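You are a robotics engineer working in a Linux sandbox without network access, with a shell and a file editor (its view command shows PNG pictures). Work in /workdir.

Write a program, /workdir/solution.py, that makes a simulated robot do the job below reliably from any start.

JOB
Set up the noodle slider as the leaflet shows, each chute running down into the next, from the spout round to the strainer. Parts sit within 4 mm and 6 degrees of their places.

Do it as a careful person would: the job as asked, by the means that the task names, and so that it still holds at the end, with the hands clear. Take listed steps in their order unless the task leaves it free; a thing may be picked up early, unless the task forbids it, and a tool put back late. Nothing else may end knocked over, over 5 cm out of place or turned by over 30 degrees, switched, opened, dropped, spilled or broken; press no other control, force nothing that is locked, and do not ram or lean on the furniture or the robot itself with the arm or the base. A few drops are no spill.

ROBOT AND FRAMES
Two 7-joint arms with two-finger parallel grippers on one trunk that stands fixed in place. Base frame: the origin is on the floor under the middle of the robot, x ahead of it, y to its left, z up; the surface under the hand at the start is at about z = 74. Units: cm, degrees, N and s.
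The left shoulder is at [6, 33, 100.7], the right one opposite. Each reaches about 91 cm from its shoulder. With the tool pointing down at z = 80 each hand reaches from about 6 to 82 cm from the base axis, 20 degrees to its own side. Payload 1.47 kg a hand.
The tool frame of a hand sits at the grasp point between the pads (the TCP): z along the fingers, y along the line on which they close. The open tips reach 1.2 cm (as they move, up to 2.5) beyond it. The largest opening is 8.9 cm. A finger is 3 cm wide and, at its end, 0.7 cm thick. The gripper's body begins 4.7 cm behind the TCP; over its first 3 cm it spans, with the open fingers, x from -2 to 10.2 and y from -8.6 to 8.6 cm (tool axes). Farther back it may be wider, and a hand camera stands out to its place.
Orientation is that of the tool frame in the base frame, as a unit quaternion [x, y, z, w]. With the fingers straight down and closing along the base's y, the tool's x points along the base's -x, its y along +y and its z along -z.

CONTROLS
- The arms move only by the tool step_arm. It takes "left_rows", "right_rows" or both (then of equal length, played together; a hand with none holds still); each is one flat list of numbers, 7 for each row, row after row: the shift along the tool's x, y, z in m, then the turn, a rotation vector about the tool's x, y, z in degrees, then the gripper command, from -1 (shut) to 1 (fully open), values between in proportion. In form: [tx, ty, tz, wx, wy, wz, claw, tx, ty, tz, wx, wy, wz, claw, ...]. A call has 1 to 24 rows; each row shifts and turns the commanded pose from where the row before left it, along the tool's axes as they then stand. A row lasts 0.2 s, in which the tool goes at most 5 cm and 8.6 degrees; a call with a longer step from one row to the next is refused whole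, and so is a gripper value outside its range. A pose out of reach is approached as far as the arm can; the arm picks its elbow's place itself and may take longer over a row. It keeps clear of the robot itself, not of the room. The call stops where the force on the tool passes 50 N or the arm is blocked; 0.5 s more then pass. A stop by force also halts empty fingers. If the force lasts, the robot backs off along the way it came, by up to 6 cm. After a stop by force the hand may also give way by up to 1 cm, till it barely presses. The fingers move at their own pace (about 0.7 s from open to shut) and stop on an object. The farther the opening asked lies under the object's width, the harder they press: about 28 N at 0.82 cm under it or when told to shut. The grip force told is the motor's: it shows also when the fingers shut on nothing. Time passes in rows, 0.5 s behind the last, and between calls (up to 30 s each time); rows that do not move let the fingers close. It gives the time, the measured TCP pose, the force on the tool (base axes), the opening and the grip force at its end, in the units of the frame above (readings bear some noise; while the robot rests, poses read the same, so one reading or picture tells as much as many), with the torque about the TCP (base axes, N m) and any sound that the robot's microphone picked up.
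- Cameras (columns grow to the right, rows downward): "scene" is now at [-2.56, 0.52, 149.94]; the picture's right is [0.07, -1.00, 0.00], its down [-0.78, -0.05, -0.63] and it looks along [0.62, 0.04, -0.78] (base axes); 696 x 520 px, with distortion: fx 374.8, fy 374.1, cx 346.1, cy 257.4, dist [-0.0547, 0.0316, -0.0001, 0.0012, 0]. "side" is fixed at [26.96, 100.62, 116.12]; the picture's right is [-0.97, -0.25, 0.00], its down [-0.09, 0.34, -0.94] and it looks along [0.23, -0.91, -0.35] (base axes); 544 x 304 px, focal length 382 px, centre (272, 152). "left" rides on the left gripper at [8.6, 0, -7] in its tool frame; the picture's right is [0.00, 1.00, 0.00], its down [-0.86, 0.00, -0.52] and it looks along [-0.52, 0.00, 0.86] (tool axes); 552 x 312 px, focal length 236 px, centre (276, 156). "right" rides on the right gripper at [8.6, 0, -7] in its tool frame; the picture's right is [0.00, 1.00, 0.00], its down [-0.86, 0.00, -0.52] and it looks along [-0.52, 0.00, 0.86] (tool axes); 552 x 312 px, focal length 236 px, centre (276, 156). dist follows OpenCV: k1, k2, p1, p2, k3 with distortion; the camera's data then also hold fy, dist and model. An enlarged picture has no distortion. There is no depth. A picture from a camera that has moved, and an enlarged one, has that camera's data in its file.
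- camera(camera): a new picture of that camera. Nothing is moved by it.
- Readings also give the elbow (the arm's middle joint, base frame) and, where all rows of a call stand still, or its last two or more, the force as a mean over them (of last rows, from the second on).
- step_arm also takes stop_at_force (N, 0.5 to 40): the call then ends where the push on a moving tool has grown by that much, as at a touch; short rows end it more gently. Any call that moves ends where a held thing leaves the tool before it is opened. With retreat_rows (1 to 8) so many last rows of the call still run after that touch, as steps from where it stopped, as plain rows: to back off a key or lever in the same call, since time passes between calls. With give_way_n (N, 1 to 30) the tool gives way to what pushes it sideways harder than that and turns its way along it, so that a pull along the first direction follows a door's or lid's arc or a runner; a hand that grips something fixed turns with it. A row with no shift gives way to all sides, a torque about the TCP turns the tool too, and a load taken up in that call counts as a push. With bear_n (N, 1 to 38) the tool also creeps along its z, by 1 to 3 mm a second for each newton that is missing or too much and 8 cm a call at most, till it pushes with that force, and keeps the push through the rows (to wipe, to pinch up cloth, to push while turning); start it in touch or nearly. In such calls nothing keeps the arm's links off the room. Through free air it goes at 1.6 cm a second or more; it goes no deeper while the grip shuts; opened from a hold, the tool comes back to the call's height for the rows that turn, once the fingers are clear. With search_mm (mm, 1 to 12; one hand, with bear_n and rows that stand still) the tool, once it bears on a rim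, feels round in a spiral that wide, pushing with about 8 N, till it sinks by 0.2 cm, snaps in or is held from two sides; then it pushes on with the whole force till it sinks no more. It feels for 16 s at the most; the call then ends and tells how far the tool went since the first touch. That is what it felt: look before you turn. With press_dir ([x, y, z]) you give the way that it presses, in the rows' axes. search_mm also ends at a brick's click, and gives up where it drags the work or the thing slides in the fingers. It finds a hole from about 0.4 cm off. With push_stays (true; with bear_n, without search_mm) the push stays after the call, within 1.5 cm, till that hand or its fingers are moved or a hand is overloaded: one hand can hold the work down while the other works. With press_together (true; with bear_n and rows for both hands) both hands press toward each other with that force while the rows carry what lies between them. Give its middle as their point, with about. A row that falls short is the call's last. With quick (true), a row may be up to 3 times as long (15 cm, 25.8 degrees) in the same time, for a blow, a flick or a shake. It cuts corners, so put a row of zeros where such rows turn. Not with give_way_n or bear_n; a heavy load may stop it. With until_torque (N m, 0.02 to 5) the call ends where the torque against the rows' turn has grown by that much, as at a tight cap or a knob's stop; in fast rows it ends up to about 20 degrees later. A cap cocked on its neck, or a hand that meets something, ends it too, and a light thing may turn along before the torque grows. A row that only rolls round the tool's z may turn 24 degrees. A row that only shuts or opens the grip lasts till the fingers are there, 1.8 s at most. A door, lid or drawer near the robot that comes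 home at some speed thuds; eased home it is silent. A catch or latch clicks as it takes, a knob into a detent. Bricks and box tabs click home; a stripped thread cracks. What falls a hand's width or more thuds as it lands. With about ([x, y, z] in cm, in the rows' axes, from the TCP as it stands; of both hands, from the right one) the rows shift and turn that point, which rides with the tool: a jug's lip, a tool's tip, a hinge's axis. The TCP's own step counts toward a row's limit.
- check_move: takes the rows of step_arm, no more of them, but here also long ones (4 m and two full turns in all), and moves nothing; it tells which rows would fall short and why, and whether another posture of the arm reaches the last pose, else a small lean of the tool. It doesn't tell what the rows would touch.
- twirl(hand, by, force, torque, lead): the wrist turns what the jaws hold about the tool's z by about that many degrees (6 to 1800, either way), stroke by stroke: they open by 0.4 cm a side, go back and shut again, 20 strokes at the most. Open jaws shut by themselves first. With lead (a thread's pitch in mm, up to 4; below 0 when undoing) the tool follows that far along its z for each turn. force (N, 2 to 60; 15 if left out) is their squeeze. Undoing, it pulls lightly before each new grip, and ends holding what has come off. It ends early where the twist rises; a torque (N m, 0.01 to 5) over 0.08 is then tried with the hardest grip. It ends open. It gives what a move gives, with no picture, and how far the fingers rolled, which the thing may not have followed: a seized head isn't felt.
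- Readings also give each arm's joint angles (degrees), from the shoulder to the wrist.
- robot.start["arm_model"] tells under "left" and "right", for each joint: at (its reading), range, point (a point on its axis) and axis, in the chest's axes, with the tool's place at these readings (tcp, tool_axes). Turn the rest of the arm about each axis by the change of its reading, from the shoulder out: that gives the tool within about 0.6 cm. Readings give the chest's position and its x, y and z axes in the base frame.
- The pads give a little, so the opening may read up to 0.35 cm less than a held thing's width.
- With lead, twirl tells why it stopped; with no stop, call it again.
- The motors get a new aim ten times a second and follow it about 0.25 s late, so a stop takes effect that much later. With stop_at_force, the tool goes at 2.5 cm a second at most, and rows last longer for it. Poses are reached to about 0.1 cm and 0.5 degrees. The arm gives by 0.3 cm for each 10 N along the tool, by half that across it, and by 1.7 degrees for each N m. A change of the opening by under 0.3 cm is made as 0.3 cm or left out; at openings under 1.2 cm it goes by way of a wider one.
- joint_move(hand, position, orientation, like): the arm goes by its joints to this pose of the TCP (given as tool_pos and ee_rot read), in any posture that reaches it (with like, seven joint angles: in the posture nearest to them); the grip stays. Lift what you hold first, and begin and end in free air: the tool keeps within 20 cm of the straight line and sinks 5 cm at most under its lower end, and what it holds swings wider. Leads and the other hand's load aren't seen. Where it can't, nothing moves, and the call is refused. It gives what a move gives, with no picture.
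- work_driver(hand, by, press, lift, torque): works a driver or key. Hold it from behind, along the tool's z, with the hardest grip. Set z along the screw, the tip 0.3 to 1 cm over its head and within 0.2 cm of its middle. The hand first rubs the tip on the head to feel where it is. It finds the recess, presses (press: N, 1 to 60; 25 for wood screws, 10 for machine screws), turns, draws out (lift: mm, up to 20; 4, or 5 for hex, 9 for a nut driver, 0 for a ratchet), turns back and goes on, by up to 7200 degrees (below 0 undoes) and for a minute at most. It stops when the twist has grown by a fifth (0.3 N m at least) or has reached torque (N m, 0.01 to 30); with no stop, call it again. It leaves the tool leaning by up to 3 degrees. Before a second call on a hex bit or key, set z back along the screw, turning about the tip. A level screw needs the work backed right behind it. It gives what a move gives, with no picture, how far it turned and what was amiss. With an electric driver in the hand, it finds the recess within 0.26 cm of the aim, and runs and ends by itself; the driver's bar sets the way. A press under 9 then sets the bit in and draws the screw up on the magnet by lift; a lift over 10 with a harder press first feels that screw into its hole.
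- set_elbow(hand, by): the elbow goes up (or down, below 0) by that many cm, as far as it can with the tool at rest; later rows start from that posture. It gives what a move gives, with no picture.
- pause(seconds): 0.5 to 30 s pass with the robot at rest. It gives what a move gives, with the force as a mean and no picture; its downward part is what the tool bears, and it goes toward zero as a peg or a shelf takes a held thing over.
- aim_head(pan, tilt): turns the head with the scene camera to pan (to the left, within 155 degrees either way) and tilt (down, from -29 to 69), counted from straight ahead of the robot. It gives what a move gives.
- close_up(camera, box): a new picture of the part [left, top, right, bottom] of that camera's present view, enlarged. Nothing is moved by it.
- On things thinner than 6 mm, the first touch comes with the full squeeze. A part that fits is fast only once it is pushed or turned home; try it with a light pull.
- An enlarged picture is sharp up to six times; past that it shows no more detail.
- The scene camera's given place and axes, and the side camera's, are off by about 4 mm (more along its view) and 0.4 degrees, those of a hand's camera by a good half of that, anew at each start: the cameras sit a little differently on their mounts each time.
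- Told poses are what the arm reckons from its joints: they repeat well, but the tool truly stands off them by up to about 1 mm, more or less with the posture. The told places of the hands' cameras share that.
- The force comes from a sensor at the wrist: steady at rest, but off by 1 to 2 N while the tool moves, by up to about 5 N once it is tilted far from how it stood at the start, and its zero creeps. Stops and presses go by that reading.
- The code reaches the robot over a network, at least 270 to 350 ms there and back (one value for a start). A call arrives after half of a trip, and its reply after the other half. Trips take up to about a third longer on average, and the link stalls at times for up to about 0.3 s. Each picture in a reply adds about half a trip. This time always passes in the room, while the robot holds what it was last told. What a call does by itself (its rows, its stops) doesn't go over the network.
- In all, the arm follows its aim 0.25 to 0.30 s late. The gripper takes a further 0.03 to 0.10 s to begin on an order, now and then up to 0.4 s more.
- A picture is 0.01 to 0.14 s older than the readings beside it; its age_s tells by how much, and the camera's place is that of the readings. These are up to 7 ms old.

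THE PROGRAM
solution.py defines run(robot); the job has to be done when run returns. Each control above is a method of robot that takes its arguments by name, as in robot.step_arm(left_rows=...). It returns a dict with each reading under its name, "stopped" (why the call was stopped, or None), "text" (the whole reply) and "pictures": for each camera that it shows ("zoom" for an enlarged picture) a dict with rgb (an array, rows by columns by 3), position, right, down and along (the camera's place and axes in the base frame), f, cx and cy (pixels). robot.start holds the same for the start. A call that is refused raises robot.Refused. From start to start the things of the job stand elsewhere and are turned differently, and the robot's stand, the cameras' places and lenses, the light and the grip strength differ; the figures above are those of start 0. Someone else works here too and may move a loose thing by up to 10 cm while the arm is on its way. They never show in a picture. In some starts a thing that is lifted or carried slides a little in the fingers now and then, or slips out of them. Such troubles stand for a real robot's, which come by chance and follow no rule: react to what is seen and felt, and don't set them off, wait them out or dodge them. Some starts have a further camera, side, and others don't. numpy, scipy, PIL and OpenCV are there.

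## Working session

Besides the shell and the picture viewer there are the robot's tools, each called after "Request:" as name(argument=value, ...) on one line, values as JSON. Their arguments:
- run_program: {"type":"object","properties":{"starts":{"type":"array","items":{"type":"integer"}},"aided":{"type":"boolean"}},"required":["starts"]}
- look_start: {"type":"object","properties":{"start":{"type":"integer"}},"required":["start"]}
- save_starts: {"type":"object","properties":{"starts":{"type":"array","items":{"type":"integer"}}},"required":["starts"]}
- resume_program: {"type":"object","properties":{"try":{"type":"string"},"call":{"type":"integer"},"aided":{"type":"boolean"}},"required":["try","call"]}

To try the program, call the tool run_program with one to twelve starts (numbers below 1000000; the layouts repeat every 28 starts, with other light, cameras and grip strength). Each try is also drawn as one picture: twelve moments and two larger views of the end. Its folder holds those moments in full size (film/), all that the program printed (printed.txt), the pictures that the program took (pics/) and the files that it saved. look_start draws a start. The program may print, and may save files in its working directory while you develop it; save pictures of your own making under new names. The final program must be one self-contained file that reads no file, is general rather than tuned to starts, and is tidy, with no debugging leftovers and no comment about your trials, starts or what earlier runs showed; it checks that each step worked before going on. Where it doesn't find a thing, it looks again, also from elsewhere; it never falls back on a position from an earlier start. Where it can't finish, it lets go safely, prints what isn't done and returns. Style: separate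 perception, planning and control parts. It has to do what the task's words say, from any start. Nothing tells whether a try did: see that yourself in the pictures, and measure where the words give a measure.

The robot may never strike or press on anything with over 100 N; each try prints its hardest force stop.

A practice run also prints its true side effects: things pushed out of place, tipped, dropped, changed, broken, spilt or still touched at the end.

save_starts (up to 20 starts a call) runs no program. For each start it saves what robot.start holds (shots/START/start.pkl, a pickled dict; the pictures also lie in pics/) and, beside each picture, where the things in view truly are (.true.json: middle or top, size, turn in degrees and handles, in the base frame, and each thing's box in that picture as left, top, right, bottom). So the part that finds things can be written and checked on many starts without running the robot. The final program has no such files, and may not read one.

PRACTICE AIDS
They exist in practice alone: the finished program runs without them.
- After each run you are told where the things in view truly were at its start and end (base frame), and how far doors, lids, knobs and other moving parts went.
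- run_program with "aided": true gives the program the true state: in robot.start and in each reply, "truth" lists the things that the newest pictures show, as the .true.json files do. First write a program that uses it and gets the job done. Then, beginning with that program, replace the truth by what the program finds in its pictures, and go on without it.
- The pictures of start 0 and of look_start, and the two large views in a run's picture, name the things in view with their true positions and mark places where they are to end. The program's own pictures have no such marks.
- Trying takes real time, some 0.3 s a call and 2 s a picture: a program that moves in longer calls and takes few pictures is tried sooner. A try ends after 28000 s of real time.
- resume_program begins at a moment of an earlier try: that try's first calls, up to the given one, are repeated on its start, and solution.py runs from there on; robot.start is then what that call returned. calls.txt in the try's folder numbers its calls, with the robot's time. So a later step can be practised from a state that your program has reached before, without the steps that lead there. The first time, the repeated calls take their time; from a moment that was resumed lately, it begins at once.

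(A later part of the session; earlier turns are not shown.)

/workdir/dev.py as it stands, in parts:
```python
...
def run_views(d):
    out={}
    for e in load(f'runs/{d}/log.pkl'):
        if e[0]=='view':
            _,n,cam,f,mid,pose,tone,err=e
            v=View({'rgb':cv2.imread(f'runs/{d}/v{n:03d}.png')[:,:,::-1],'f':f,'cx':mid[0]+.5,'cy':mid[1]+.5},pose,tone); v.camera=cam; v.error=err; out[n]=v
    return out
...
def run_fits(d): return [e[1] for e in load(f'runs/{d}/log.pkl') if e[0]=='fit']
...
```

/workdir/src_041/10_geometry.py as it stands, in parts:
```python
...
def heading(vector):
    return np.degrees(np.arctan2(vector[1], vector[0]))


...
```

```bash
cd /workdir && head -84 runs/046_start20/detail.txt | cut -c1-330 | grep -v "opening\|left at"; python sh.py 4 46/20:70,71,72,73,74,75,76,77,117,118,119,120,121,122,123,126 >/dev/null 2>&1; cat sh.py
```

```text
   survey v 1 lost ['pillar holder', 'chute', 'chute', 'chute', 'chute', 'pump'] changed [('base', 66.0, -20.2, 76.7, -90, 0), ('carton', 99.4, -75.5, 78.8, 88, 0), ('leaflet', 98.7, -17.0, 87.2, -83, 0), ('riser pip', 71.4, 23.2, 84.2, -6, 0), ('tallest p', 74.6, 13.9, 83.6, 1, 0), ('tall pill', 72.9, 3.1, 81.4, -5, 0), ('spout
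   review lost riser pipe v [6, 7, 8] q 0.69 f 0.21 s 0.43 c 0.42 d[0.78 0.48 0.01] r[-0.  -0.  -0.7]
   review lost spout v [6, 7, 8] q 0.47 f 0.18 s 0.10 c 0.01 d[-0.26  0.58 -0.01] r[-0.  -0.  -0.4]
   survey v 5 lost ['pillar holder'] changed [('leaflet', 98.8, -16.5, 87.5, -87, 0), ('chute', 69.0, -45.2, 76.5, 104, 0), ('chute', 47.3, -15.9, 76.5, -87, 0), ('chute', 55.3, -44.3, 76.5, 163, 0), ('chute', 79.4, -48.6, 76.5, 83, 0), ('riser pip', 76.8, 25.0, 84.3, -9, 0), ('spout', 55.1, 8.2, 75.9, 179, 0), ('pump', 82.5, -2
   elbow by 6.9 J [ 76  42 -28  81 -42  42  90] model J7 98 elbow off 5
('scene', array([0., 0., 0.]), array([0., 0., 0.])) ('left', array([-0.04,  0.05,  0.45]), array([ 0.03,  0.05, -0.02])) ('right', array([-0.15,  0.15, -0.18]), array([-0.18, -0.09, -0.03])) [ 65.31 -20.03  74.08] -89.83359451957938
   survey v 19 lost [] changed [('base', 65.9, -20.2, 76.7, -90, 0), ('carton', 99.4, -75.4, 78.8, 88, 0), ('leaflet', 98.6, -16.5, 87.7, -87, 0), ('pillar ho', 73.7, 13.7, 75.2, 81, 0), ('chute', 79.5, -48.8, 76.6, 84, 0), ('chute', 69.1, -45.3, 76.6, 104, 0), ('chute', 55.4, -44.4, 76.6, 163, 0), ('chute', 47.4, -16.0, 76.6, -
== dipping cup call 47 t 120.0
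   seat v [23, 24] q 0.51 f 0.31 s 0.24 c -1.00 d[-0.35  0.17 -0.13] r[-0.  -0.   0.6]
   measure v [25] q 0.76 f 0.66 s 0.19 c 0.76 d[-0.83 -0.01  0.07] r[-0.3  0.4  0.8]
   plan right cost 0.3 gap 1.80 w 5.50 slant 12 set by right J [ 50  38   0  83 -11  52  52] model J7 52 elbow off 0
   measure v [26] q 0.91 f 0.86 s 0.35 c 0.91 d[-0.01 -0.    0.08] r[ 0.1 -0.7 -1.2]
   set in at [71.19 -9.45 76.01] call 60
   hold v [27] q 0.81 f 0.67 s 0.25 c 0.81 d[ 0.18  0.03 -0.09] r[-0.  -0.3  0.5]
   hold v [28] q 0.68 f 0.61 s 0.19 c 0.68 d[0.   0.   0.04] r[0.  0.1 0.1]
   poke False 0.91 aim [0. 0.] touch [ 2.51 -0.96] <1.5 [-0.   -0.04 -0.06] a0.3 -0.1 5.6 -0.3
   hold v [29] q 0.48 f 0.44 s 0.15 c 0.48 d[-0.09  0.   -0.03] r[ 0.1  0.8 -0.3]
   poke False 0.48 aim [-0.03  0.03] touch [ 1.93 -1.11] <1.0 [-0.08  0.04 -0.03] a0.2 -0.3 -0.2 2.7 5.5 -0.4
   poke False 0.43 aim [-0.08 -0.03] touch [ 2.17 -1.49] <1.0 [ 0.05  0.05 -0.03] a0.3 -0.2 0.1 3.0 -0.1
   poke True 0.00 aim [-0.03  0.08] touch [1.95 0.23] <1.0 [0.03 0.03 0.04] a0.3 0.0 -0.1 -0.1 2.2 5.2 9.1 11.4 5.6
   hold v [30] q 0.47 f 0.43 s 0.15 c 0.47 d[-0.21 -0.02  0.01] r[-0.2  2.1  0.6]
   measure v [31] q 0.85 f 0.67 s 0.32 c 0.85 d[-0.28  0.02  0.17] r[-0.3  0.2  0.2]
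   SITS True [-0.27  0.04  0.17] [-0.3  0.2  0.2]
   survey v 32 lost [] changed [('base', 66.0, -20.3, 76.7, -90, 0), ('dipping c', 71.4, -9.6, 79.0, -90, 0)]
== strainer call 116 t 254.3
   seat v [36, 37] q 0.36 f 0.23 s 0.22 c -1.00 d[-0.23  0.17  0.  ] r[ 0.1 -0.   0.3]
   measure v [38] q 1.00 f 1.00 s 0.50 c 1.00 d[-0.64 -0.03 -0.01] r[ 0.5  0.1 -0.6]
   plan left cost 0.3 gap 1.80 w 5.50 slant 11 set by left J [  0  21   8 110  10  43 -70] model J7 -73 elbow off 1
   measure v [39] q 0.99 f 0.99 s 0.44 c 0.99 d[ 0.    0.   -0.06] r[0.3 0.2 0.1]
   set in at [ 59.4  -17.    76.08] call 128
   hold v [40] q 0.89 f 0.78 s 0.40 c 0.89 d[-0.02  0.09 -0.1 ] r[ 0.2 -0.2  0. ]
   hold v [41] q 0.56 f 0.43 s 0.18 c 0.56 d[-0.02 -0.   -0.01] r[-0.   0.2  0.3]
   poke False 0.67 aim [0. 0.] touch [1.52 1.4 ] <1.5 [-0.01 -0.01  0.06] a0.2 0.0 2.2 4.8 -0.3
   hold v [42] q 0.38 f 0.35 s 0.12 c 0.38 d[ 0.02 -0.02  0.02] r[-0.3 -0.1  0.4]
   poke False 0.63 aim [-0.03 -0.03] touch [0.48 1.85] <1.3 [ 0.04 -0.02 -0.03] a0.1 -0.1 2.9 4.3 -0.1
   poke False 0.63 aim [ 0.03 -0.08] touch [0.81 1.08] <1.3 [-0.02 -0.04 -0.04] a0.1 -0.1 1.9 5.4 -0.2
   poke False 0.64 aim [-0.08 -0.03] touch [1.82 1.63] <1.3 [0.05 0.   0.08] a0.1 -0.1 1.4 4.6 0.1
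   poke False 0.64 aim [-0.05 -0.1 ] touch [2.1  1.25] <1.3 [ 0.02 -0.02 -0.03] a0.1 -0.2 1.9 5.1 -0.3
   poke False 0.58 aim [-0.12  0.  ] touch [0.96 0.9 ] <1.3 [0.03 0.03 0.07] a0.2 -0.1 0.7 3.7 -0.2
   poke False 0.64 aim [-0.1 -0.1] touch [-1.37 -2.21] <1.3 [ 0.04 -0.01 -0.03] a0.2 -0.2 2.5 5.8 -0.3
   hold v [43] q 0.43 f 0.38 s 0.13 c 0.43 d[ 0.07 -0.04  0.15] r[-0.2 -1.  -0.4]
   poke False 0.78 aim [ 0.   -0.15] touch [1.44 1.68] <1.3 [-0.06  0.   -0.  ] a0.3 0.0 2.5 5.2 -0.3
   poke False 0.73 aim [-0.15 -0.03] touch [ 2.85 -1.48] <1.3 [-0.05 -0.   -0.01] a0.2 0.0 2.9 5.3 -0.5
   poke False 0.77 aim [-0.18  0.05] touch [0.85 2.33] <1.3 [-0.02  0.01  0.06] a0.2 -0.3 2.5 5.1 -0.2
   poke False 0.75 aim [-0.2  -0.05] touch [ 0.22 -2.15] <1.3 [-0.02 -0.02  0.09] a0.2 -0.2 2.6 5.3 -0.1
   poke False 0.73 aim [-0.23  0.03] touch [1.94 0.47] <1.3 [ 0.    0.02 -0.01] a0.2 -0.1 2.8 5.3 -0.3
   poke False 0.67 aim [-0.28 -0.03] touch [0.89 1.31] <1.3 [-0.01  0.07  0.02] a0.2 -0.3 1.8 4.7 -0.5
   hold v [44] q 0.44 f 0.40 s 0.12 c 0.43 d[ 0.11 -0.06  0.01] r[-1.1 -2.1 -0.5]
   poke False 0.76 aim [ 0.  -0.2] touch [ 3.11 -0.08] <1.3 [-0.01  0.03 -0.07] a0.1 -0.1 3.5 -0.4
   poke True 0.00 aim [-0.3  -0.08] touch [ 1.44 -2.22] <1.3 [-0.    0.02  0.02] a0.1 -0.2 -0.2 -0.2 1.9 3.9 6.8 9.5 13.2 7.0
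   hold v [45] q 0.38 f 0.32 s 0.10 c 0.38 d[-0.01  0.02 -0.04] r[ 0.2 -0.2 -0.5]
   measure v [46] q 0.56 f 0.38 s 0.18 c 0.56 d[-0.1  -0.14  0.03] r[-1.1 -2.9  0.7]
   SITS True [-0.17 -0.12  0.02] [-1.1 -2.9  0.7]
   review lost pillar holder v [48, 49, 50] q 0.87 f 0.72 s 0.23 c 0.14 d[-0.05 -0.    0.06] r[ 0.  -0.1 -0. ]
   survey v 47 lost ['pillar holder'] changed []
== pump call 269 t 521.7
   seat v [51, 52] q 0.84 f 0.72 s 0.36 c -1.00 d[-0.46  0.08 -0.02] r[-0.   0.   0.1]
   measure v [53] q 1.00 f 1.00 s 0.66 c 1.00 d[-0.87  0.34 -0.04] r[-0.1 -0.3 -0.4]
   plan right cost 0.6 gap 1.80 w 4.40 slant 24 set by right J [ 10  45  -2  78 -20  38  49] model J7 50 elbow off 0
   measure v [54] q 0.99 f 0.96 s 0.56 c 0.99 d[-0.02 -0.03  0.03] r[ 0.   0.2 -0.1]
   set in at [58.91 -9.43 76.07] call 283
   hold v [55] q 0.98 f 0.95 s 0.46 c 0.98 d[ 0.1  -0.05 -0.11] r[ 0.2 -0.3  0.7]
   hold v [56] q 0.98 f 0.94 s 0.52 c 0.98 d[-0.01 -0.   -0.03] r[-0.2  0.2 -0.3]
   poke False 0.72 aim [0. 0.] touch [-2.84 -2.43] <0.7 [0.01 0.02 0.09] a0.2 -0.8 -0.6 1.0 5.2 -0.7
   hold v [57] q 0.90 f 0.81 s 0.43 c 0.90 d[-0.   -0.    0.04] r[ 0.1  0.1 -0. ]
   poke False 0.74 aim [0.02 0.02] touch [-1.91 -1.7 ] <0.6 [-0.04 -0.01  0.01] a0.5 -0.9 -0.6 2.5 -0.8
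   poke False 0.75 aim [0.   0.06] touch [-1.47 -0.88] <0.6 [-0.02 -0.02 -0.02] a0.4 -0.9 -0.7 3.0 -0.7
   poke True 0.00 aim [0.08 0.  ] touch [1.89 2.38] <0.6 [ 0.01 -0.   -0.01] a0.3 -1.0 -0.9 -0.7 -1.0 -0.8 0.9 6.8 7.6 12.0 3.0
   hold v [58] q 0.97 f 0.93 s 0.48 c 0.97 d[-0.    0.01  0.  ] r[0. 0. 0.]
   measure v [59] q 0.96 f 0.89 s 0.48 c 0.96 d[-0.01  0.   -0.08] r[-0.9  0.5 -0.1]
   SITS True [ 0.01  0.04 -0.08] [-0.9  0.5 -0.1]
   review lost pump v [61, 62, 63] q 0.67 f 0.60 s 0.34 c 0.47 d[-0.08 -0.    0.03] r[ 0. -0.  0.]
   survey v 60 lost ['pillar holder', 'pump'] changed [('base', 65.9, -20.2, 76.7, -90, 0), ('dipping c', 72.2, -9.9, 79.0, -91, 0), ('pump', 59.7, -9.6, 78.1, -90, 1), ('strainer', 59.9, -17.3, 77.7, -90, 3)]
   survey v 64 lost ['pillar holder'] changed []
== shortest pillar call 351 t 667.2
from dev import *
import sys
ims=[]
for a in sys.argv[2:]:
    d,ns=a.split(':'); d='0%s_start%s'%tuple(d.split('/')); V=run_views(d); F=run_fits(d)
    for n in map(int,ns.split(',')):
        rs=[r for r in F if n in r['views'] and r['stage']!='update']
        if not rs: ims.append(overlay(V[n],[],text=str(n))); continue
        r=max(rs,key=lambda r:r['support']); vs,S,o=unpack(r,V)
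        ims.append(overlay(V[n],[(S,r['pose'])],o,text='%d %s %s q%.2f c%.2f'%(n,r['stage'],r['shape'],r['quality'],r.get('credit',-1))))
cv2.imwrite('tmp/m1.png',montage(ims,int(sys.argv[1])))
```

View /workdir/tmp/m1.png

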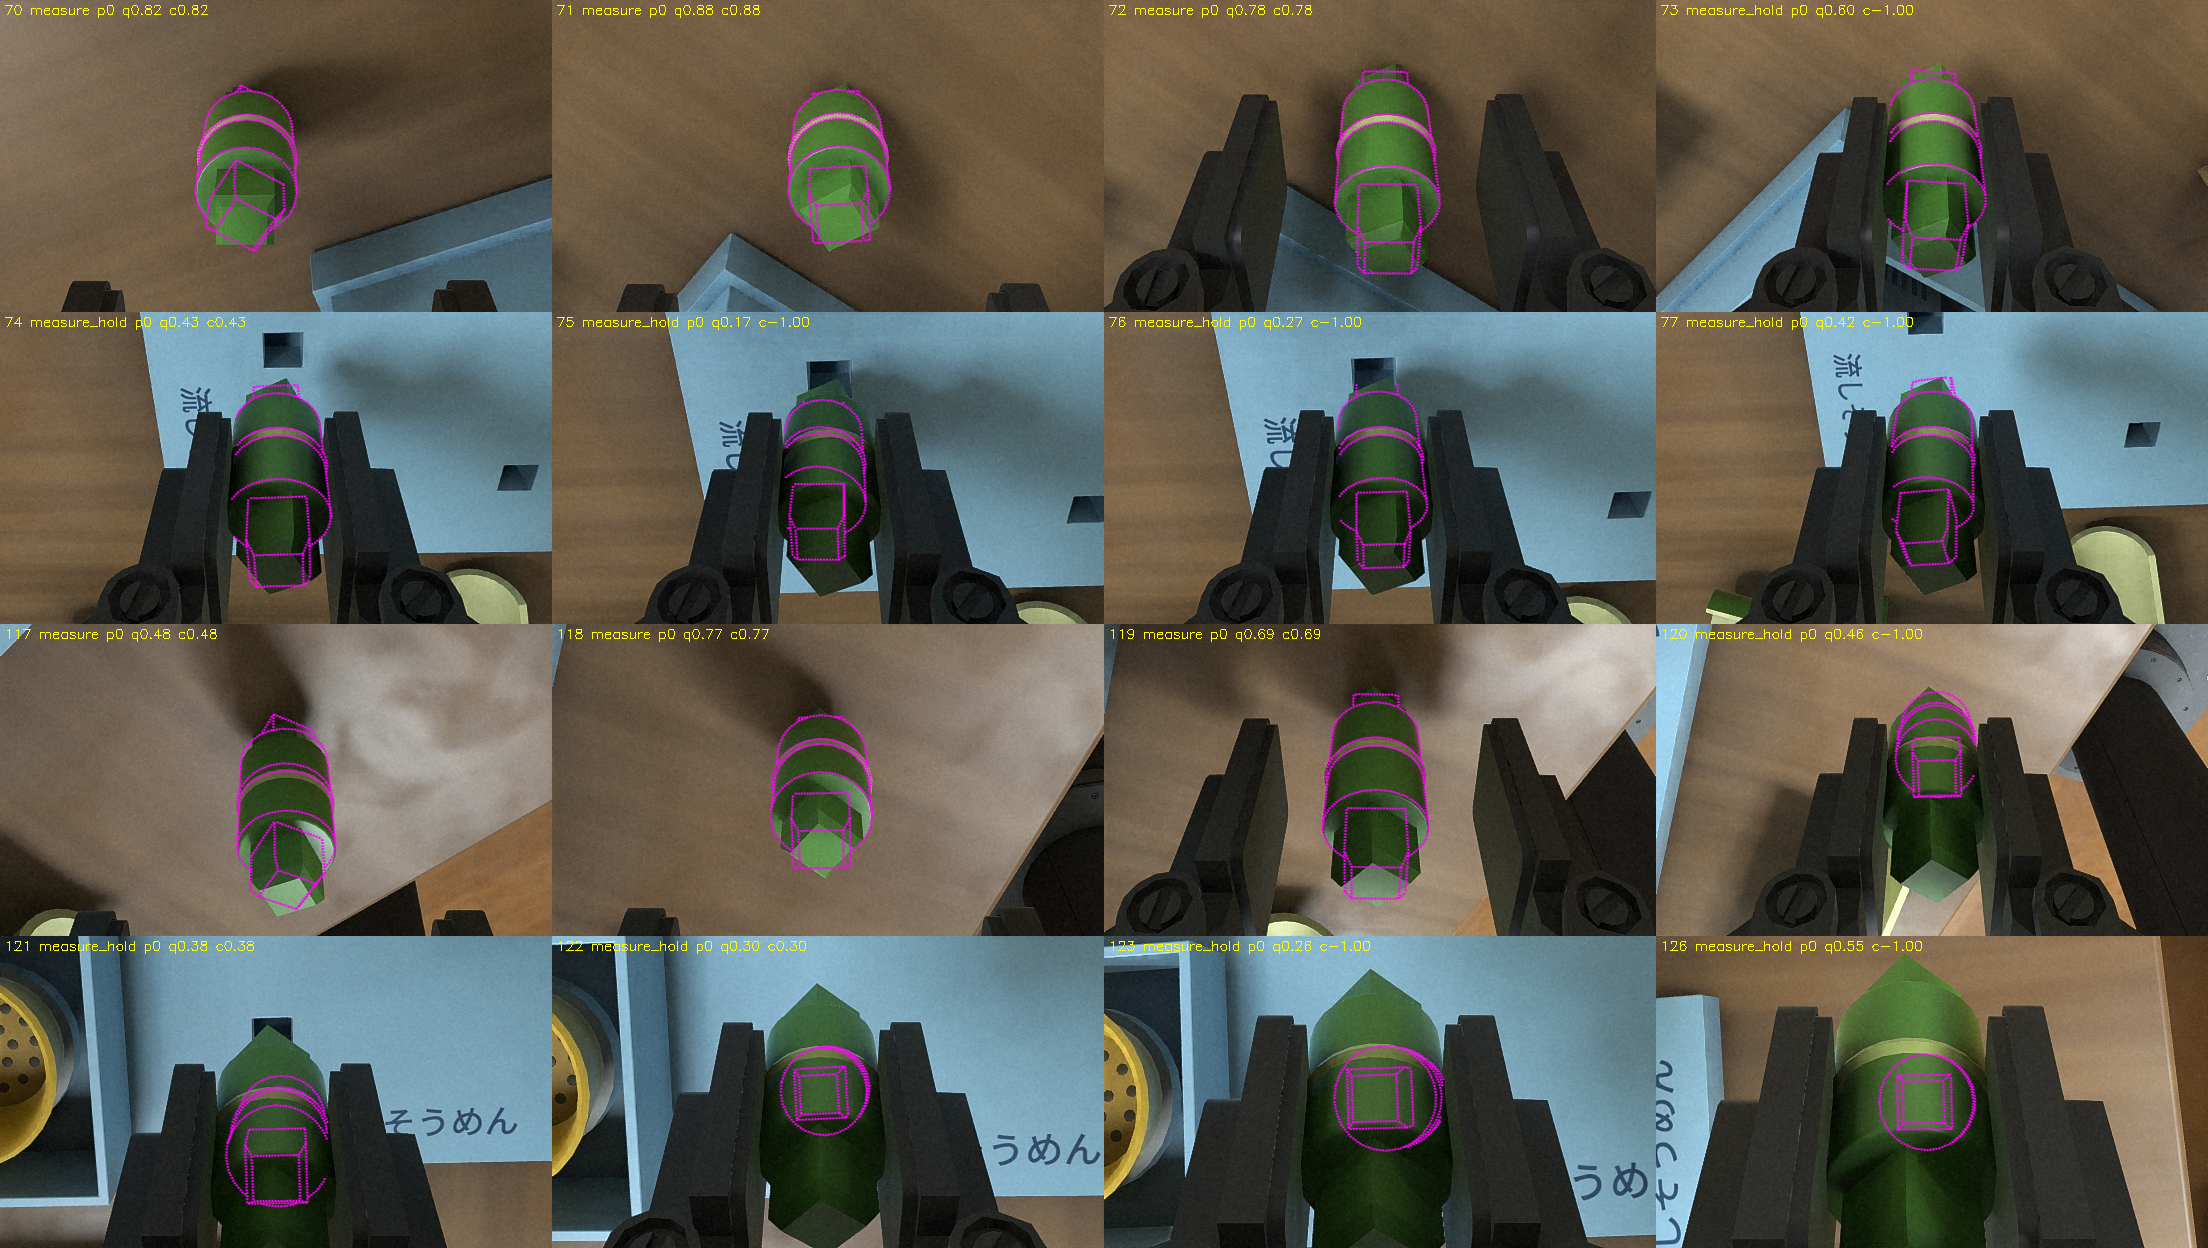

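```bash
cd /workdir && cat src/25_parts.py | sed -n 1,125p; grep -n "def rod_shape\|def pillar" -A16 src/20_models.py; cat > tmp/q.py <<'E'
from dev import *
d='046_start20'; V=run_views(d); F=run_fits(d)
for r in F:
    if r['stage']=='calibrate' or r['views'] in ([70],[71],[117],[118]): print(r['stage'],r['views'],r['shape'],'guess',r['guess'][:3,3],'%.0f'%heading(r['guess'][:,0]),'->',r['pose'][:3,3],'%.0f'%heading(r['pose'][:,0]),'q %.2f s %.3f f %.2f'%(r['quality'],r['support'],r['firmness']),'tone',V[r['views'][0]].tone)
E
./py tmp/q.py; python sh.py 3 46/20:9,10,11,13,14,18 >/dev/null 2>&1
```

```text
# ---------------------------------------------------------- grasps and steps

DOWN = make_pose(rotation=np.diag([-1.0, 1.0, -1.0]))
LEANS = (0, 12, -12, 24, -24, 36, -36, 48, -48)


@dataclass(eq=False)
class Grasp:
    pose: np.ndarray      # the tool in the part's frame
    width: float          # of the part between the pads
    cost: float = 0.0
    family: tuple = None  # the same for grasps that differ only by a symmetry of the part


def grasps_at(point, width, depth, headings, period=360, leans=LEANS, cost=0.0):
    """Grasps from above whose finger tips pass the point by depth, leaning about the closing line.
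    A lean towards the camera's side costs extra, since the part is then seen edge-on."""
    back = shift(z=depth - finger_reach(width))
    return [Grasp(shift(*point) @ turn(Z, yaw) @ turn(Y, lean) @ DOWN @ back, width,
                  cost + (lean < -15) + (lean < -30), (point, yaw % period, lean)) for yaw in headings for lean in leans]


def pinches_in(frames, width, depth, cost=0.0):
    """Grasps that come down a frame's z and close along its y; the fingers' foremost corner passes its origin by depth."""
    backs = {lean: shift(z=depth - finger_reach(width) - 1.55 * abs(np.sin(np.radians(lean)))) for lean in (0, 15, -15, 30, -30)}
    poses = [(turn(Z, yaw) @ turn(Y, lean) @ DOWN @ back, lean) for yaw in (0, 180) for lean, back in backs.items()]
    return [Grasp(frame @ pose, width, cost + abs(lean) / 20) for frame in frames for pose, lean in poses]


def frames_round(z, step, roll=0):
    """Frames on the axis of a part that face out to all sides; unrolled, their x lies along the axis."""
    return [shift(z=z) @ turn(Z, yaw) @ turn(Y, 90) @ turn(Z, roll) for yaw in np.arange(0, 360, step)]


@dataclass(eq=False)
class Kind:
    shape: Shape
    turns: int = 1                                    # how often it repeats in a turn about its z
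    headings: range = (0,)                            # the turns in which it is searched for
    lookalikes: tuple = (0,)                          # turns about its middle that look much the same
    grasps: list = field(default_factory=list)        # with which it can be mounted
    pinches: list = field(default_factory=list)       # with which it can be picked up however it lies
    marks: list = field(default_factory=list)         # (point, radius): where its pose shows best
    entry: float = PEG_LENGTH                         # how high it is held up where it misses its seat
    play: float = 0.17                                # how far off it may come down and still go in
    nudge: float = 3.0                                # the push with which it is tried on its seat,
    twists: tuple = (0,)                              # and the turns in which it is tried
    credible: float = 0.5                             # the least credit at which it counts as found

    def symmetries(self):
        return [turn(Z, 360 * k / self.turns) for k in range(self.turns)]

    def nearest(self, pose, other):
        """Of the poses that are the same as this one by symmetry, the nearest to the other."""
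        return min((pose @ symmetry for symmetry in self.symmetries()), key=lambda same: angle_between(same, other))

    def alike(self, pose):
        return [self.shape.turned(pose, turn(Z, angle)) for angle in self.lookalikes]


def rod_kind(length, radius, colour, nodes=0):
    """Grasps square to the pegs are best: fingers that slip onto a skewed peg twist the rod and what it stands in."""
    holds, skews = [(1.3, 0)] if length > 7 else [(1.0, 0), (0.6, 2)], [(0, 0), (22.5, 1), (45, 4), (67.5, 1)]
    grasps, pinches, end = [], [], min(length / 7, 2)
    for (hold, cost), (skew, extra) in itertools.product(holds, skews):
        point = 0, 0, length - PEG_LENGTH - hold
        grasps += grasps_at(point, 2 * radius, hold, np.arange(skew, 360, 90), 90, cost=cost + extra)
    for z in np.linspace(end, length - end, int(length / 2.2) + 3):
        cost = abs(z / length - 0.35) * 4 + 4 * (z > length - 3.9)
        pinches += pinches_in(frames_round(z, 7.5), 2 * radius, radius - 0.42, cost)
    if length < 7:
        pinches += pinches_in(frames_round(length / 2, 15, 90), length, 0.6, 5)
    marks = [((0, 0, length - 1.5), 2.6), ((0, 0, 1.5), 2.6)] if length > 7 else [((0, 0, length / 2), 3.6)]
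    shape = rod_shape(length, radius, colour, nodes)
    return Kind(shape, 4, (0,), (0, 30, 60), grasps, pinches, marks, nudge=8, twists=(0, 4, -4))


def bowl_kind(height, colour, hold, girth):
    """It is held across its rim or, for want of room, by its wall; girth is its width a little over the waist."""
    flare = np.degrees(0.56 / (height - 0.8))
    wall = shift(0, 2.42, height) @ turn(X, -flare) @ DOWN @ shift(z=1.2 - finger_reach(0.85))
    grasps = grasps_at((0, 0, height), 5.5, hold, range(0, 360, 15), 15)
    grasps += [Grasp(turn(Z, yaw) @ wall @ turn(Z, flip), 0.85, 2.4, ("wall", flip))
               for yaw in range(0, 360, 15) for flip in (0, 180)]
    from_below = [shift(z=1.3) @ turn(Z, yaw) @ turn(Y, 180) for yaw in range(0, 180, 15)]
    pinches = (pinches_in(from_below + frames_round(1.3, 15), girth, 0.9) +
               pinches_in(frames_round(height / 2, 15, 90), height, -0.8, 3))
    return Kind(bowl_shape(height, colour), 24, (0,), (0,), grasps, pinches, [((0, 0, height / 2), 4.6)], 0.42, 0.1)


def pump_kind():
    grasps = grasps_at((0, 0, PUMP_HEIGHT - 0.8), 4.4, 0.6, range(0, 360, 90), 90)
    ends = [shift(z=2) @ turn(Z, yaw) @ turn(Y, side) for yaw in (0, 90) for side in (0, 180)]
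    pinches = pinches_in(ends + frames_round(2, 90), 4.4, -0.2) + pinches_in(frames_round(2, 90, 90), 4.0, -0.2)
    marks = [((0, 0, 2.5), 4.4)]
    return Kind(pump_shape(), 4, range(0, 90, 15), (0,), grasps, pinches, marks, RIM_HEIGHT, 0.08, twists=(0, 1, -1))


def chute_kind():
    """It is picked up across the trough from above, below or an end, by one wall, by its socket or by its closed end."""
    rims = [shift(z=CHUTE_LEVEL) @ turn(Y, CHUTE_SLOPE) @ shift(x) for x in (-5, -2.5, 2.5, 5)]
    walls = [rim @ turn(X, -11 * side) @ shift(y=1.95 * side) for rim in rims for side in (1, -1)]
    ends = [rims[k] @ shift(2.7 * end, 0, -0.8) @ turn(Y, 90 * end) for k, end in ((0, -1), (-1, 1))]
    pinches = (pinches_in(rims, 4.2, 1.5) + pinches_in([rim @ turn(Y, 180) for rim in rims], 4.14, -0.4, 1.0) +
               pinches_in(walls, 0.33, 0.4, 1.5) + pinches_in(frames_round(-0.55, 90)[1::2], 2.38, 0.1) +
               pinches_in([turn(Z, yaw) @ turn(Y, 180) for yaw in (0, 90)], 2.38, 1.15) +
               pinches_in([rims[0] @ shift(-1.8, 0, -1.02) @ turn(X, side) for side in (90, -90)], 2.05, 0.8, 1.5) +
               pinches_in(ends, 4.2, 2.5, 1.0))
    return Kind(chute_shape(), 1, range(0, 360, 15), (0, 180), grasps_at((0, 0, CHUTE_LEVEL), 4.2, 1.6, (0, 180)),
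                pinches, [((-4.2, 0, 3.8), 4.6), ((4.2, 0, 2.8), 4.6)])


def spout_kind():
    """It is picked up by its tube."""
    grasps = (grasps_at((0, 0, 1.7), 2.22, 0.9, (0, 180)) +
              grasps_at((0, 0, 2.2), 2.22, 0.5, (0, 180), leans=(24, -24, 36, -36)))
    pinches = pinches_in([shift(4.3, 0, 3.25) @ turn(X, roll) for roll in range(-100, 101, 10)], 1.42, 0.45)
    return Kind(spout_shape(), 1, range(0, 360, 15), (0, 180), grasps, pinches, [((0.6, 0, 2), 3.2), ((6.6, 0, 2), 3.2)])


BASE = Kind(base_shape(), 1, range(0, 360, 10), (0, 180))
HOLDER = Kind(holder_shape(), 2, range(0, 180, 10), credible=0.3)
LEAFLET = Kind(leaflet_shape(), 1, range(-140, -39, 5), credible=0.7)
45:def rod_shape(length, radius, colour, nodes=0):
46-    """A round rod with a square peg on each end and, as a bamboo pillar, pale nodes."""
47-    profile, colours = [(radius, PEG_LENGTH)], []
48-    for k in range(nodes):
49-        z = PEG_LENGTH + (k + 0.5) * (length - 2 * PEG_LENGTH) / nodes
50-        profile += [(radius, z - 0.14), (radius + 0.05, z), (radius, z + 0.14)]
51-        colours += [colour, PALE, PALE]
52-    body = lathe(profile + [(radius, length - PEG_LENGTH)], colours + [colour])
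53-    peg = [(PEG_HALF - 0.14, 0), (PEG_HALF, 0.24), (PEG_HALF, PEG_LENGTH)]
54-    return Shape([body, squared(peg, colour), squared([(h, length - z) for h, z in peg], colour)])
55-
56-
57-def chute_shape():
58-    """Its socket stands on the origin; the trough runs down towards +x and is closed at -x."""
59-    end, inner, outer = 7.7, 1.8, 2.1
60-
61-    def section(corners):
calibrate [9] base guess [ 66.02 -20.25  74.06] -90 -> [ 65.39 -19.87  74.53] -90 q 0.93 s 0.592 f 0.88 tone [ 0.21 -0.31  4.33]
calibrate [10] base guess [ 66.02 -20.25  74.06] -90 -> [ 65.38 -20.01  74.56] -90 q 0.92 s 0.583 f 0.91 tone [ 0.21 -0.3   4.35]
calibrate [11] base guess [ 66.02 -20.25  74.06] -90 -> [ 65.41 -20.02  74.54] -90 q 0.93 s 0.587 f 0.93 tone [ 0.21 -0.31  4.3 ]
calibrate [12] base guess [ 66.02 -20.25  74.06] -90 -> [ 65.26 -20.01  74.51] -90 q 0.90 s 0.547 f 0.88 tone [ 0.21 -0.31  4.4 ]
calibrate [13] base guess [ 66.02 -20.25  74.06] -90 -> [ 65.4  -19.91  73.73] -90 q 0.93 s 0.600 f 0.93 tone [ 0.19 -0.28  4.48]
calibrate [14] base guess [ 66.02 -20.25  74.06] -90 -> [ 65.49 -20.19  73.85] -90 q 0.93 s 0.575 f 0.90 tone [ 0.19 -0.29  4.5 ]
calibrate [15] base guess [ 66.02 -20.25  74.06] -90 -> [ 65.03 -20.16  73.8 ] -90 q 0.89 s 0.459 f 0.85 tone [ 0.19 -0.28  4.41]
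calibrate [16] base guess [ 66.02 -20.25  74.06] -90 -> [ 65.06 -20.34  73.91] -90 q 0.94 s 0.614 f 0.93 tone [ 0.2  -0.3   4.32]
calibrate [18] base guess [ 65.31 -20.03  74.08] -90 -> [ 65.69 -20.05  74.27] -90 q 0.55 s 0.194 f 0.40 tone [ 0.23 -0.41  4.01]
measure [70] p0 guess [55.45 -0.38 74.01] -21 -> [55.   -0.5  74.04] -17 q 0.34 s 0.170 f 0.25 tone [ 0.19 -0.31  4.53]
measure [70] p0 guess [55.45 -0.38 74.01] 9 -> [54.79 -0.42 73.97] -5 q 0.33 s 0.175 f 0.24 tone [ 0.19 -0.31  4.53]
measure [70] p0 guess [55.45 -0.38 74.01] 39 -> [54.61 -0.36 73.99] 38 q 0.82 s 0.363 f 0.62 tone [ 0.19 -0.31  4.53]
measure [71] p0 guess [54.61 -0.36 73.99] -52 -> [54.68 -0.37 74.04] -48 q 0.88 s 0.406 f 0.61 tone [ 0.19 -0.31  4.52]
measure [117] p0 guess [ 48.64 -32.41  73.8 ] 48 -> [ 47.85 -32.15  73.78] 52 q 0.47 s 0.186 f 0.27 tone [ 0.19 -0.31  4.66]
measure [117] p0 guess [ 48.64 -32.41  73.8 ] 78 -> [ 47.89 -32.19  73.74] 76 q 0.42 s 0.188 f 0.21 tone [ 0.19 -0.31  4.66]
measure [117] p0 guess [ 48.64 -32.41  73.8 ] 108 -> [ 47.84 -32.13  73.87] 112 q 0.48 s 0.192 f 0.26 tone [ 0.19 -0.31  4.66]
measure [118] p0 guess [ 47.84 -32.13  73.87] 22 -> [ 47.82 -32.05  73.95] 23 q 0.77 s 0.278 f 0.61 tone [ 0.19 -0.31  4.56]
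```

View /workdir/tmp/m1.png

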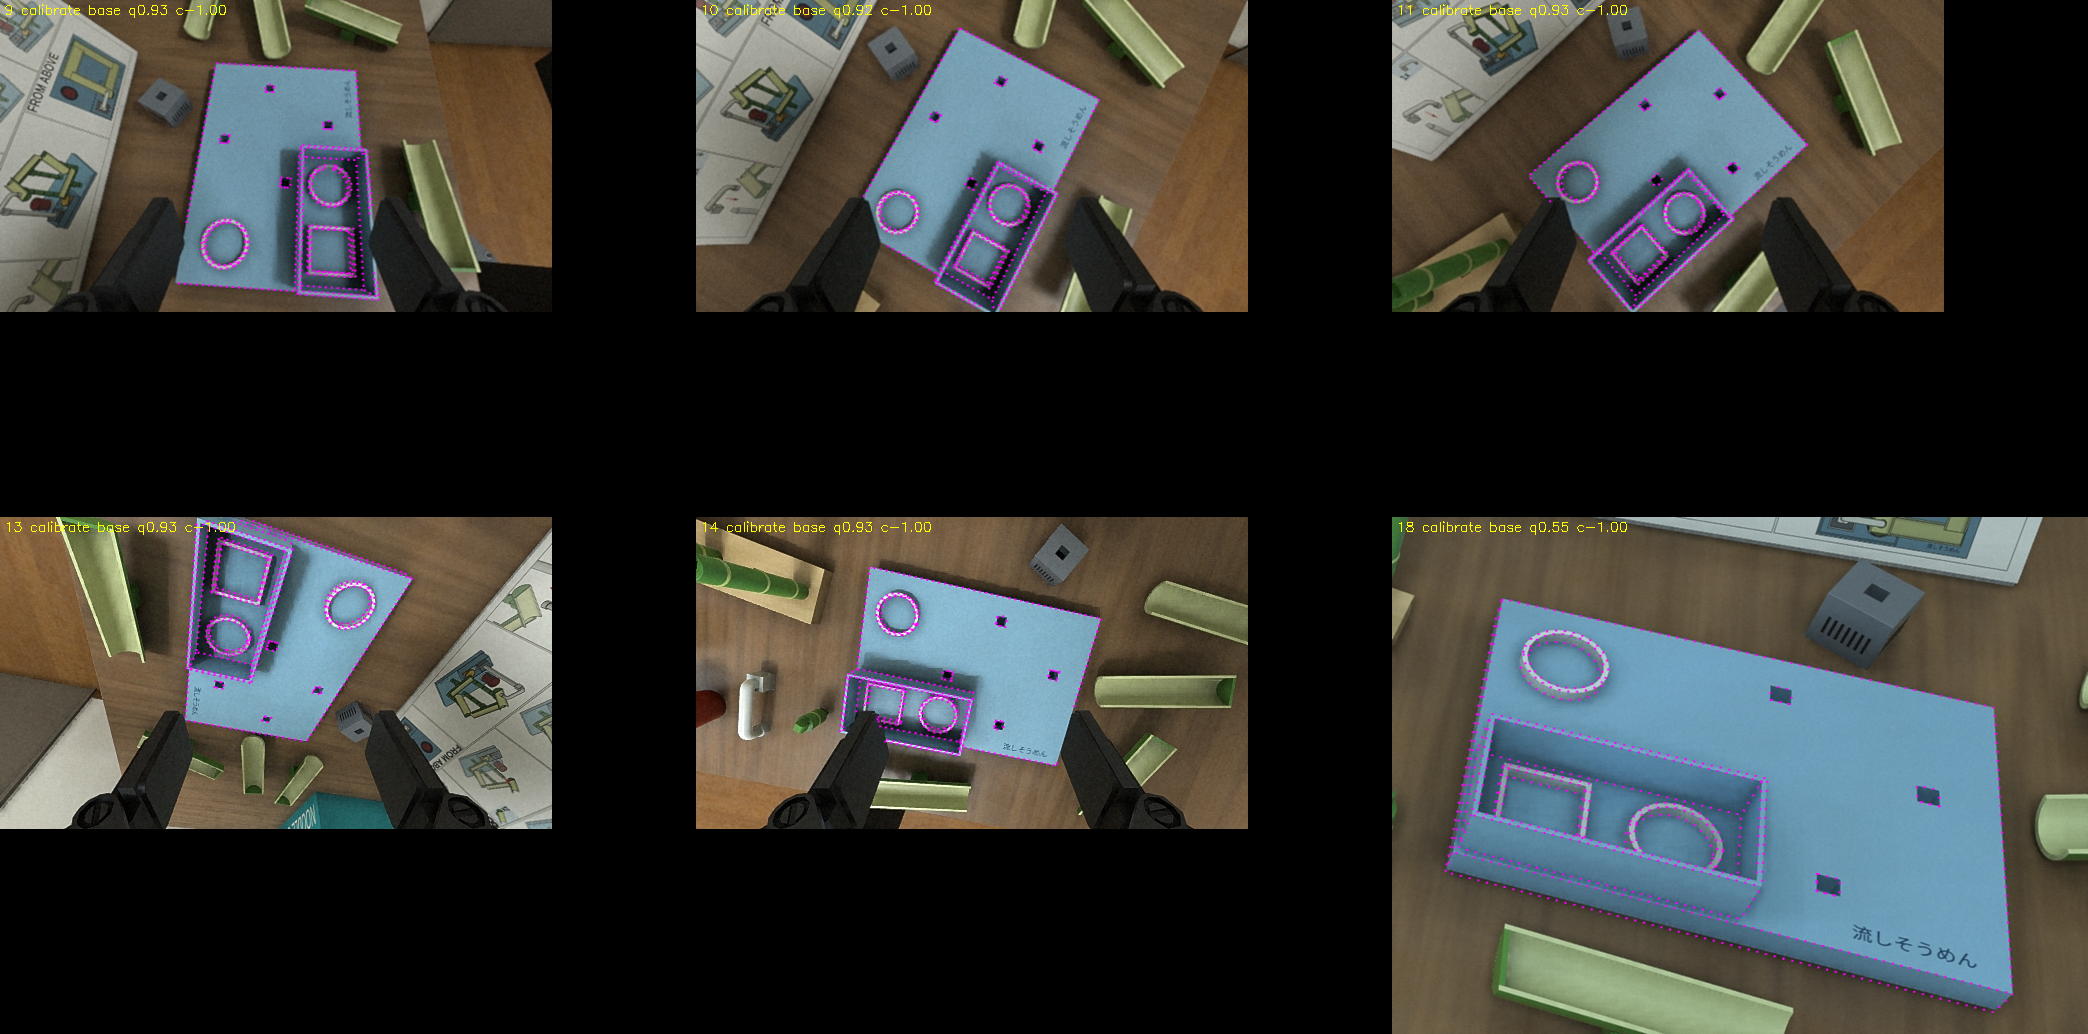

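```bash
cd /workdir && ls runs/*/log.pkl | cut -d/ -f2 | cut -d_ -f1 | sort | uniq -c | tr '\n' ' '; grep -n "def finger_reach" -B3 -A32 src/20_models.py; sed -n 85,123p src/10_geometry.py; cat src/50_control.py
```

```text
      2 009       1 010       1 011       1 013       1 014       1 015       1 016       1 017       1 018       1 019       1 020       6 021       2 022      12 023       1 024      12 029       6 035      12 036       8 037       4 038      12 039      12 040       1 043       1 044       1 045       6 046 109-FULL_OPENING = 8.88
110-
111-
112:def finger_reach(opening):
113-    """How far the finger tips lie beyond the TCP; they swing on a parallel linkage."""
114-    return np.sqrt(5.5 ** 2 - (opening / 2 - 0.9) ** 2) - 3.0
115-
116-
117-def finger_boxes(opening):
118-    """The fingers and their links as (low, high) corners in the tool frame."""
119-    tip, inner = finger_reach(opening), opening / 2
120-    one = np.array([[(-1.55, inner, tip - 4.0), (1.55, inner + 0.7, tip)],
121-                    [(-0.8, inner + 0.7, tip - 4.0), (0.8, inner + 1.4, tip - 0.85)],
122-                    [(-1.3, inner + 0.3, tip - 6.6), (1.3, inner + 2.6, tip - 4.0)],
123-                    [(-0.7, inner + 2.0, -8.5), (0.7, 5.0 + 0.42 * opening, tip - 5.2)]])
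124-    return np.concatenate([one, np.sort(one * (1, -1, 1), axis=1)])
125-
126-
127-HAND_BOXES = np.array([[(-2.4, -5.4, -8.0), (2.6, 5.4, -4.5)], [(-3.6, -5.3, -15.0), (3.6, 5.3, -8.0)],
128-                       [(-5.7, -1.9, -12.2), (-3.0, 1.9, -7.8)], [(-3.8, -5.2, -18.0), (3.8, 5.2, -15.0)],
129-                       [(7.2, -1.5, -10.0), (11.0, 1.5, -6.0)], [(3.6, -0.7, -13.0), (8.0, 0.7, -8.6)]])
130-
131-
132-@cache
133-def finger_shape(opening):
134-    return Shape([block(low, high, DARK) for low, high in finger_boxes(opening)])
135-
136-
137-HAND_SHAPE = Shape([block(low, high, DARK) for low, high in (*HAND_BOXES, [(-5, -5, -30), (5, 5, -18)])])
138-LIMB_SHAPE = Shape([lathe([(6, -9), (10, -4), (10, 27), (6, 35)], DARK)])      # with the berth that the robot gives it
139-
140-
141-def hand_bodies(tool, opening):
142-    return [(finger_shape(round(opening, 1)), tool), (HAND_SHAPE, tool)]
        self.colours = np.array(colours)
        a, b, c = self.corners[self.faces].transpose(1, 0, 2)
        self.normals = unit(np.cross(b - a, c - a))
        self.offsets = np.sum(self.normals * a, axis=1)
        self.low, self.high = self.corners.min(0), self.corners.max(0)
        self.centre = (self.low + self.high) / 2
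        self.radius = np.linalg.norm(self.corners - self.centre, axis=1).max()
        self._find_edges()

    def _find_edges(self):
        owner = {(f[i], f[(i + 1) % 3]): k for k, f in enumerate(self.faces.tolist()) for i in range(3)}
        table = np.array([(a, b, k, owner[b, a]) for (a, b), k in owner.items() if a < b])
        bend = np.sum(self.normals[table[:, 2]] * self.normals[table[:, 3]], axis=1)
        painted = self.colours[table[:, 2]] != self.colours[table[:, 3]]
        keep = (bend < 0.9995) | painted
        self.edges, self.edge_faces = table[keep, :2], table[keep, 2:]
        self.creases = ((bend < 0.75) | painted)[keep]

    @cached_property
    def cloud(self):
        """Points all over the surface, closer together on small shapes."""
        spacing = np.clip(self.radius / 22, 0.45, 1.5)
        points = []
        for triangle in self.corners[self.faces]:
            count = int(np.ptp(triangle, axis=0).max() / spacing * 1.5) + 1
            a, b = np.nonzero(np.add.outer(np.arange(count + 1), np.arange(count + 1)) <= count)
            points.append(np.column_stack([a, b, count - a - b]) / count @ triangle)
        points = np.vstack(points)
        points = points[np.argsort(-points[:, 2], kind="stable")]
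        return points[np.unique(np.round(points / spacing), axis=0, return_index=True)[1]]

    @cached_property
    def samples(self):
        """A few points spread evenly over the surface, and the faces that they lie on."""
        triangles, random = self.corners[self.faces], np.random.default_rng(0)
        areas = np.cumsum(np.linalg.norm(np.cross(*(triangles[:, 1:] - triangles[:, :1]).transpose(1, 0, 2)), axis=1))
        faces = np.searchsorted(areas, (np.arange(160) + 0.5) / 160 * areas[-1])
        return np.einsum("nk,nki->ni", random.dirichlet(np.ones(3), len(faces)), triangles[faces]), faces



# ------------------------------------------------------------------- control


class Trouble(Exception):
    """A step did not go as planned."""


class Link:
    """The robot's controls and its newest readings."""

    def __init__(self, robot):
        self.robot, self.readings = robot, dict(robot.start)

    def call(self, control, **arguments):
        try:
            reply = getattr(self.robot, control)(**arguments)
        except self.robot.Refused as refusal:
            raise Trouble(f"{control} was refused: {refusal}") from refusal
        self.readings.update(reply)
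        return reply

    def tool_pose(self, side):
        return make_pose(self.readings[f"{side}_tool_pos"], Rotation.from_quat(self.readings[f"{side}_ee_rot"]).as_matrix())


class Arm:
    def __init__(self, link, side):
        self.link, self.side = link, side
        self.opening = FULL_OPENING       # as last asked for
        self.thing = None                 # what it holds
        self.hold = None                  # that thing's pose in the tool frame,
        self.girth = None                 # its width between the pads,
        self.origin = None                # and where it lay, unless it came from the other hand

    @property
    def pose(self):
        return self.link.tool_pose(self.side)

    @property
    def width(self):
        return self.link.readings[f"{self.side}_grip_width"]

    @property
    def wrench(self):
        return np.array([self.link.readings[f"{self.side}_{name}"] for name in ("contact_force", "moment")])

    @property
    def upward_force(self):
        return self.wrench[0, 2]

    @property
    def twisted(self):
        """Whether the upper arm has drifted into a roll, which in time drives the shoulder's joints to their limits."""
        return abs(self.link.readings[f"{self.side}_joint angles"][2]) > 12

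    @property
    def load(self):
        return Load(self.girth, self.thing.kind.shape, self.hold) if self.thing else Load(max(self.opening, self.width))

    @property
    def bodies(self):
        """Its fingers and what they hold."""
        held = [(self.thing.kind.shape, self.pose @ self.hold)] if self.thing else []
        return [(finger_shape(round(self.width, 1)), self.pose), *held]

    def grip(self, thing, girth):
        self.set_opening(0)
        if abs(self.width - girth) > 0.5:
            raise Trouble(f"the fingers didn't shut on the {thing.name}")
        self.thing, self.hold, self.girth = thing, invert(self.pose) @ thing.pose, girth
        self.origin, thing.held_by = None if thing.held_by else thing.pose, self

    def part_with(self):
        """Notes that this hand no longer holds its thing, and gives that."""
        thing, self.thing = self.thing, None
        if thing.held_by is self:
            thing.pose, thing.held_by = self.pose @ self.hold, None
        return thing

    def play(self, poses, **options):
        """Leads the tool through the poses, one to a row; tells why it stopped, or None."""
        claw = 2 * self.opening / FULL_OPENING - 1
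        for chunk in np.array_split(np.array(poses), -(-len(poses) // 24)):
            steps = [invert(a) @ b for a, b in zip([self.pose, *chunk], chunk)]
            rows = [float(value) for step in steps for value in (*step[:3, 3] / 100, *rotation_vector(step), claw)]
            stopped = self.link.call("step_arm", **{f"{self.side}_rows": rows}, **options)["stopped"]
            if self.thing and ("left the tool" in str(stopped) or self.width < self.girth - 0.7):
                thing = self.part_with()
                thing.pose = shift(z=TABLE - thing.kind.shape.bottom(thing.pose)) @ thing.pose
                thing.lost = thing.astray = True
                raise Trouble(f"the {thing.name} slipped out of the fingers")
            if stopped:
                return stopped
            if distance_between(self.pose, chunk[-1]) > 1.2 or angle_between(self.pose, chunk[-1]) > 3:
                return "it fell short"
        return None

    def move(self, *waypoints, pace=3.6):
        """Goes through free air, easing in and out of each waypoint; pace is the longest row."""
        poses = []
        for start, goal in zip((self.pose, *waypoints), waypoints):
            length, angle = sweep_between(self.side, start, goal)
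            count = int(np.pi / 2 * max(length / pace, angle / 6.0)) + 1
            poses += list(poses_between(self.side, start, goal, (1 - np.cos(np.linspace(0, np.pi, count + 1)[1:])) / 2))
        stopped = self.play(poses)
        if stopped:
            raise Trouble(f"the {self.side} arm stopped: {stopped}")

    def slide(self, offset, pace, **options):
        """Shifts the tool without turning it, then rests so that the force reads true."""
        count = int(np.linalg.norm(offset) / pace) + 1
        shares = [*np.linspace(0, 1, count + 1)[1:], 1, 1]
        return self.play([shift(*share * np.asarray(offset)) @ self.pose for share in shares], **options)

    def lower_into(self, tool):
        """Lowers the tool into this pose, exactly as far as the held part's foot goes. The arm rounds steps under a
        millimetre or half a degree, so each shift goes together with a step up or down, and the least turns are left out."""
        foot = self.hold[:3, 3]
        for rise in (0.3, 0) * 3:
            turned = tool if angle_between(self.pose, tool) > 0.3 else self.pose
            goal = shift(*apply(tool, foot) + rise * Z - apply(turned, foot)) @ turned
            self.play([*poses_between(self.side, self.pose, goal, [0.5]), goal, goal, goal])
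            miss = apply(tool, foot) - apply(self.pose, foot)
            if rise == 0 and np.linalg.norm(miss[:2]) < 0.5 * self.thing.kind.play and angle_between(self.pose, tool) < 0.3:
                return

    def poke(self, tool, most_unloaded):
        """Lowers the tool towards this pose in short steps, minding the force. It pushes the held part home if that goes
        in, and else comes back up. Gives the height at which it was borne, 0 for home, and how far off its axis."""
        entry, foot = self.thing.kind.entry, self.hold[:3, 3]
        self.lower_into(shift(z=entry + 0.45) @ tool)
        idle, unloaded, sunk = self.wrench, min(self.upward_force, most_unloaded), 0
        while sunk < entry + 1.4:
            step = 0.25 if sunk else 0.45
            self.slide(-step * Z, pace=0.15)
            sunk += step
            height, push = apply(self.pose, foot)[2] - apply(tool, foot)[2], self.upward_force - unloaded
            entered = height < 0.62 * entry
            if push > (10 if entered else self.thing.kind.nudge):
                break
        (force, moment), lever = self.wrench - idle, self.pose[:3, :3] @ foot
        touch = (lever[2] * force + np.cross(Z, 100 * moment)) / max(force[2], 2) - lever
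        home = entered and push > 3 and height < 0.35
        self.slide((max(0.04 * push, 0.12) if home else sunk + 0.3) * Z, pace=0.4)
        return 0 if home else height + 0.02 * push, touch[:2]

    def insert(self, tool, search, tries):
        """Tries the held part round where this tool pose puts it, as long as it comes down on the seat's rim;
        tells whether it went home."""
        entry = self.thing.kind.entry
        if self.feel(shift(z=entry + 0.9) @ tool, force=5, pace=0.5):
            self.slide(1.0 * Z, pace=0.5)
            return False
        self.slide(0 * Z, pace=1)
        most_unloaded = self.upward_force + 1.5
        for _ in range(tries):
            aim = search.aim()
            height, touch = self.poke(shift(*aim) @ tool, most_unloaded)
            if height == 0 or abs(height - entry) > 0.5:
                break
            search.note_miss(aim, touch)
        return height == 0

    def feel(self, goal, force, pace):
        """Goes straight towards the goal; tells whether a touch ended the move."""
        count = int(max(distance_between(self.pose, goal) / pace, angle_between(self.pose, goal) / 2)) + 1
        poses = poses_between(self.side, self.pose, goal, np.linspace(0, 1, count + 1)[1:])
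        return self.play(poses, stop_at_force=force) is not None

    def set_opening(self, opening):
        self.opening = min(opening, FULL_OPENING)
        self.play([self.pose] * 2)

    def raise_elbow(self):
        """Brings the elbow back up to where the planner counts on it, if it has drifted off."""
        elbow = self.link.readings[f"{self.side}_elbow"]
        highest = postures(self.side, self.pose).links[0, 0]
        if np.linalg.norm(highest - elbow) > 10:
            self.link.call("set_elbow", hand=self.side, by=float(max(highest[2] - elbow[2], 0) + 1))

    def jump(self, goal):
        """Goes by the joints, into the posture that the planner counts on."""
        self.link.call("joint_move", hand=self.side, position=goal[:3, 3].tolist(),
                       orientation=Rotation.from_matrix(goal[:3, :3]).as_quat().tolist(),
                       like=postures(self.side, goal).joints[0].tolist())
```

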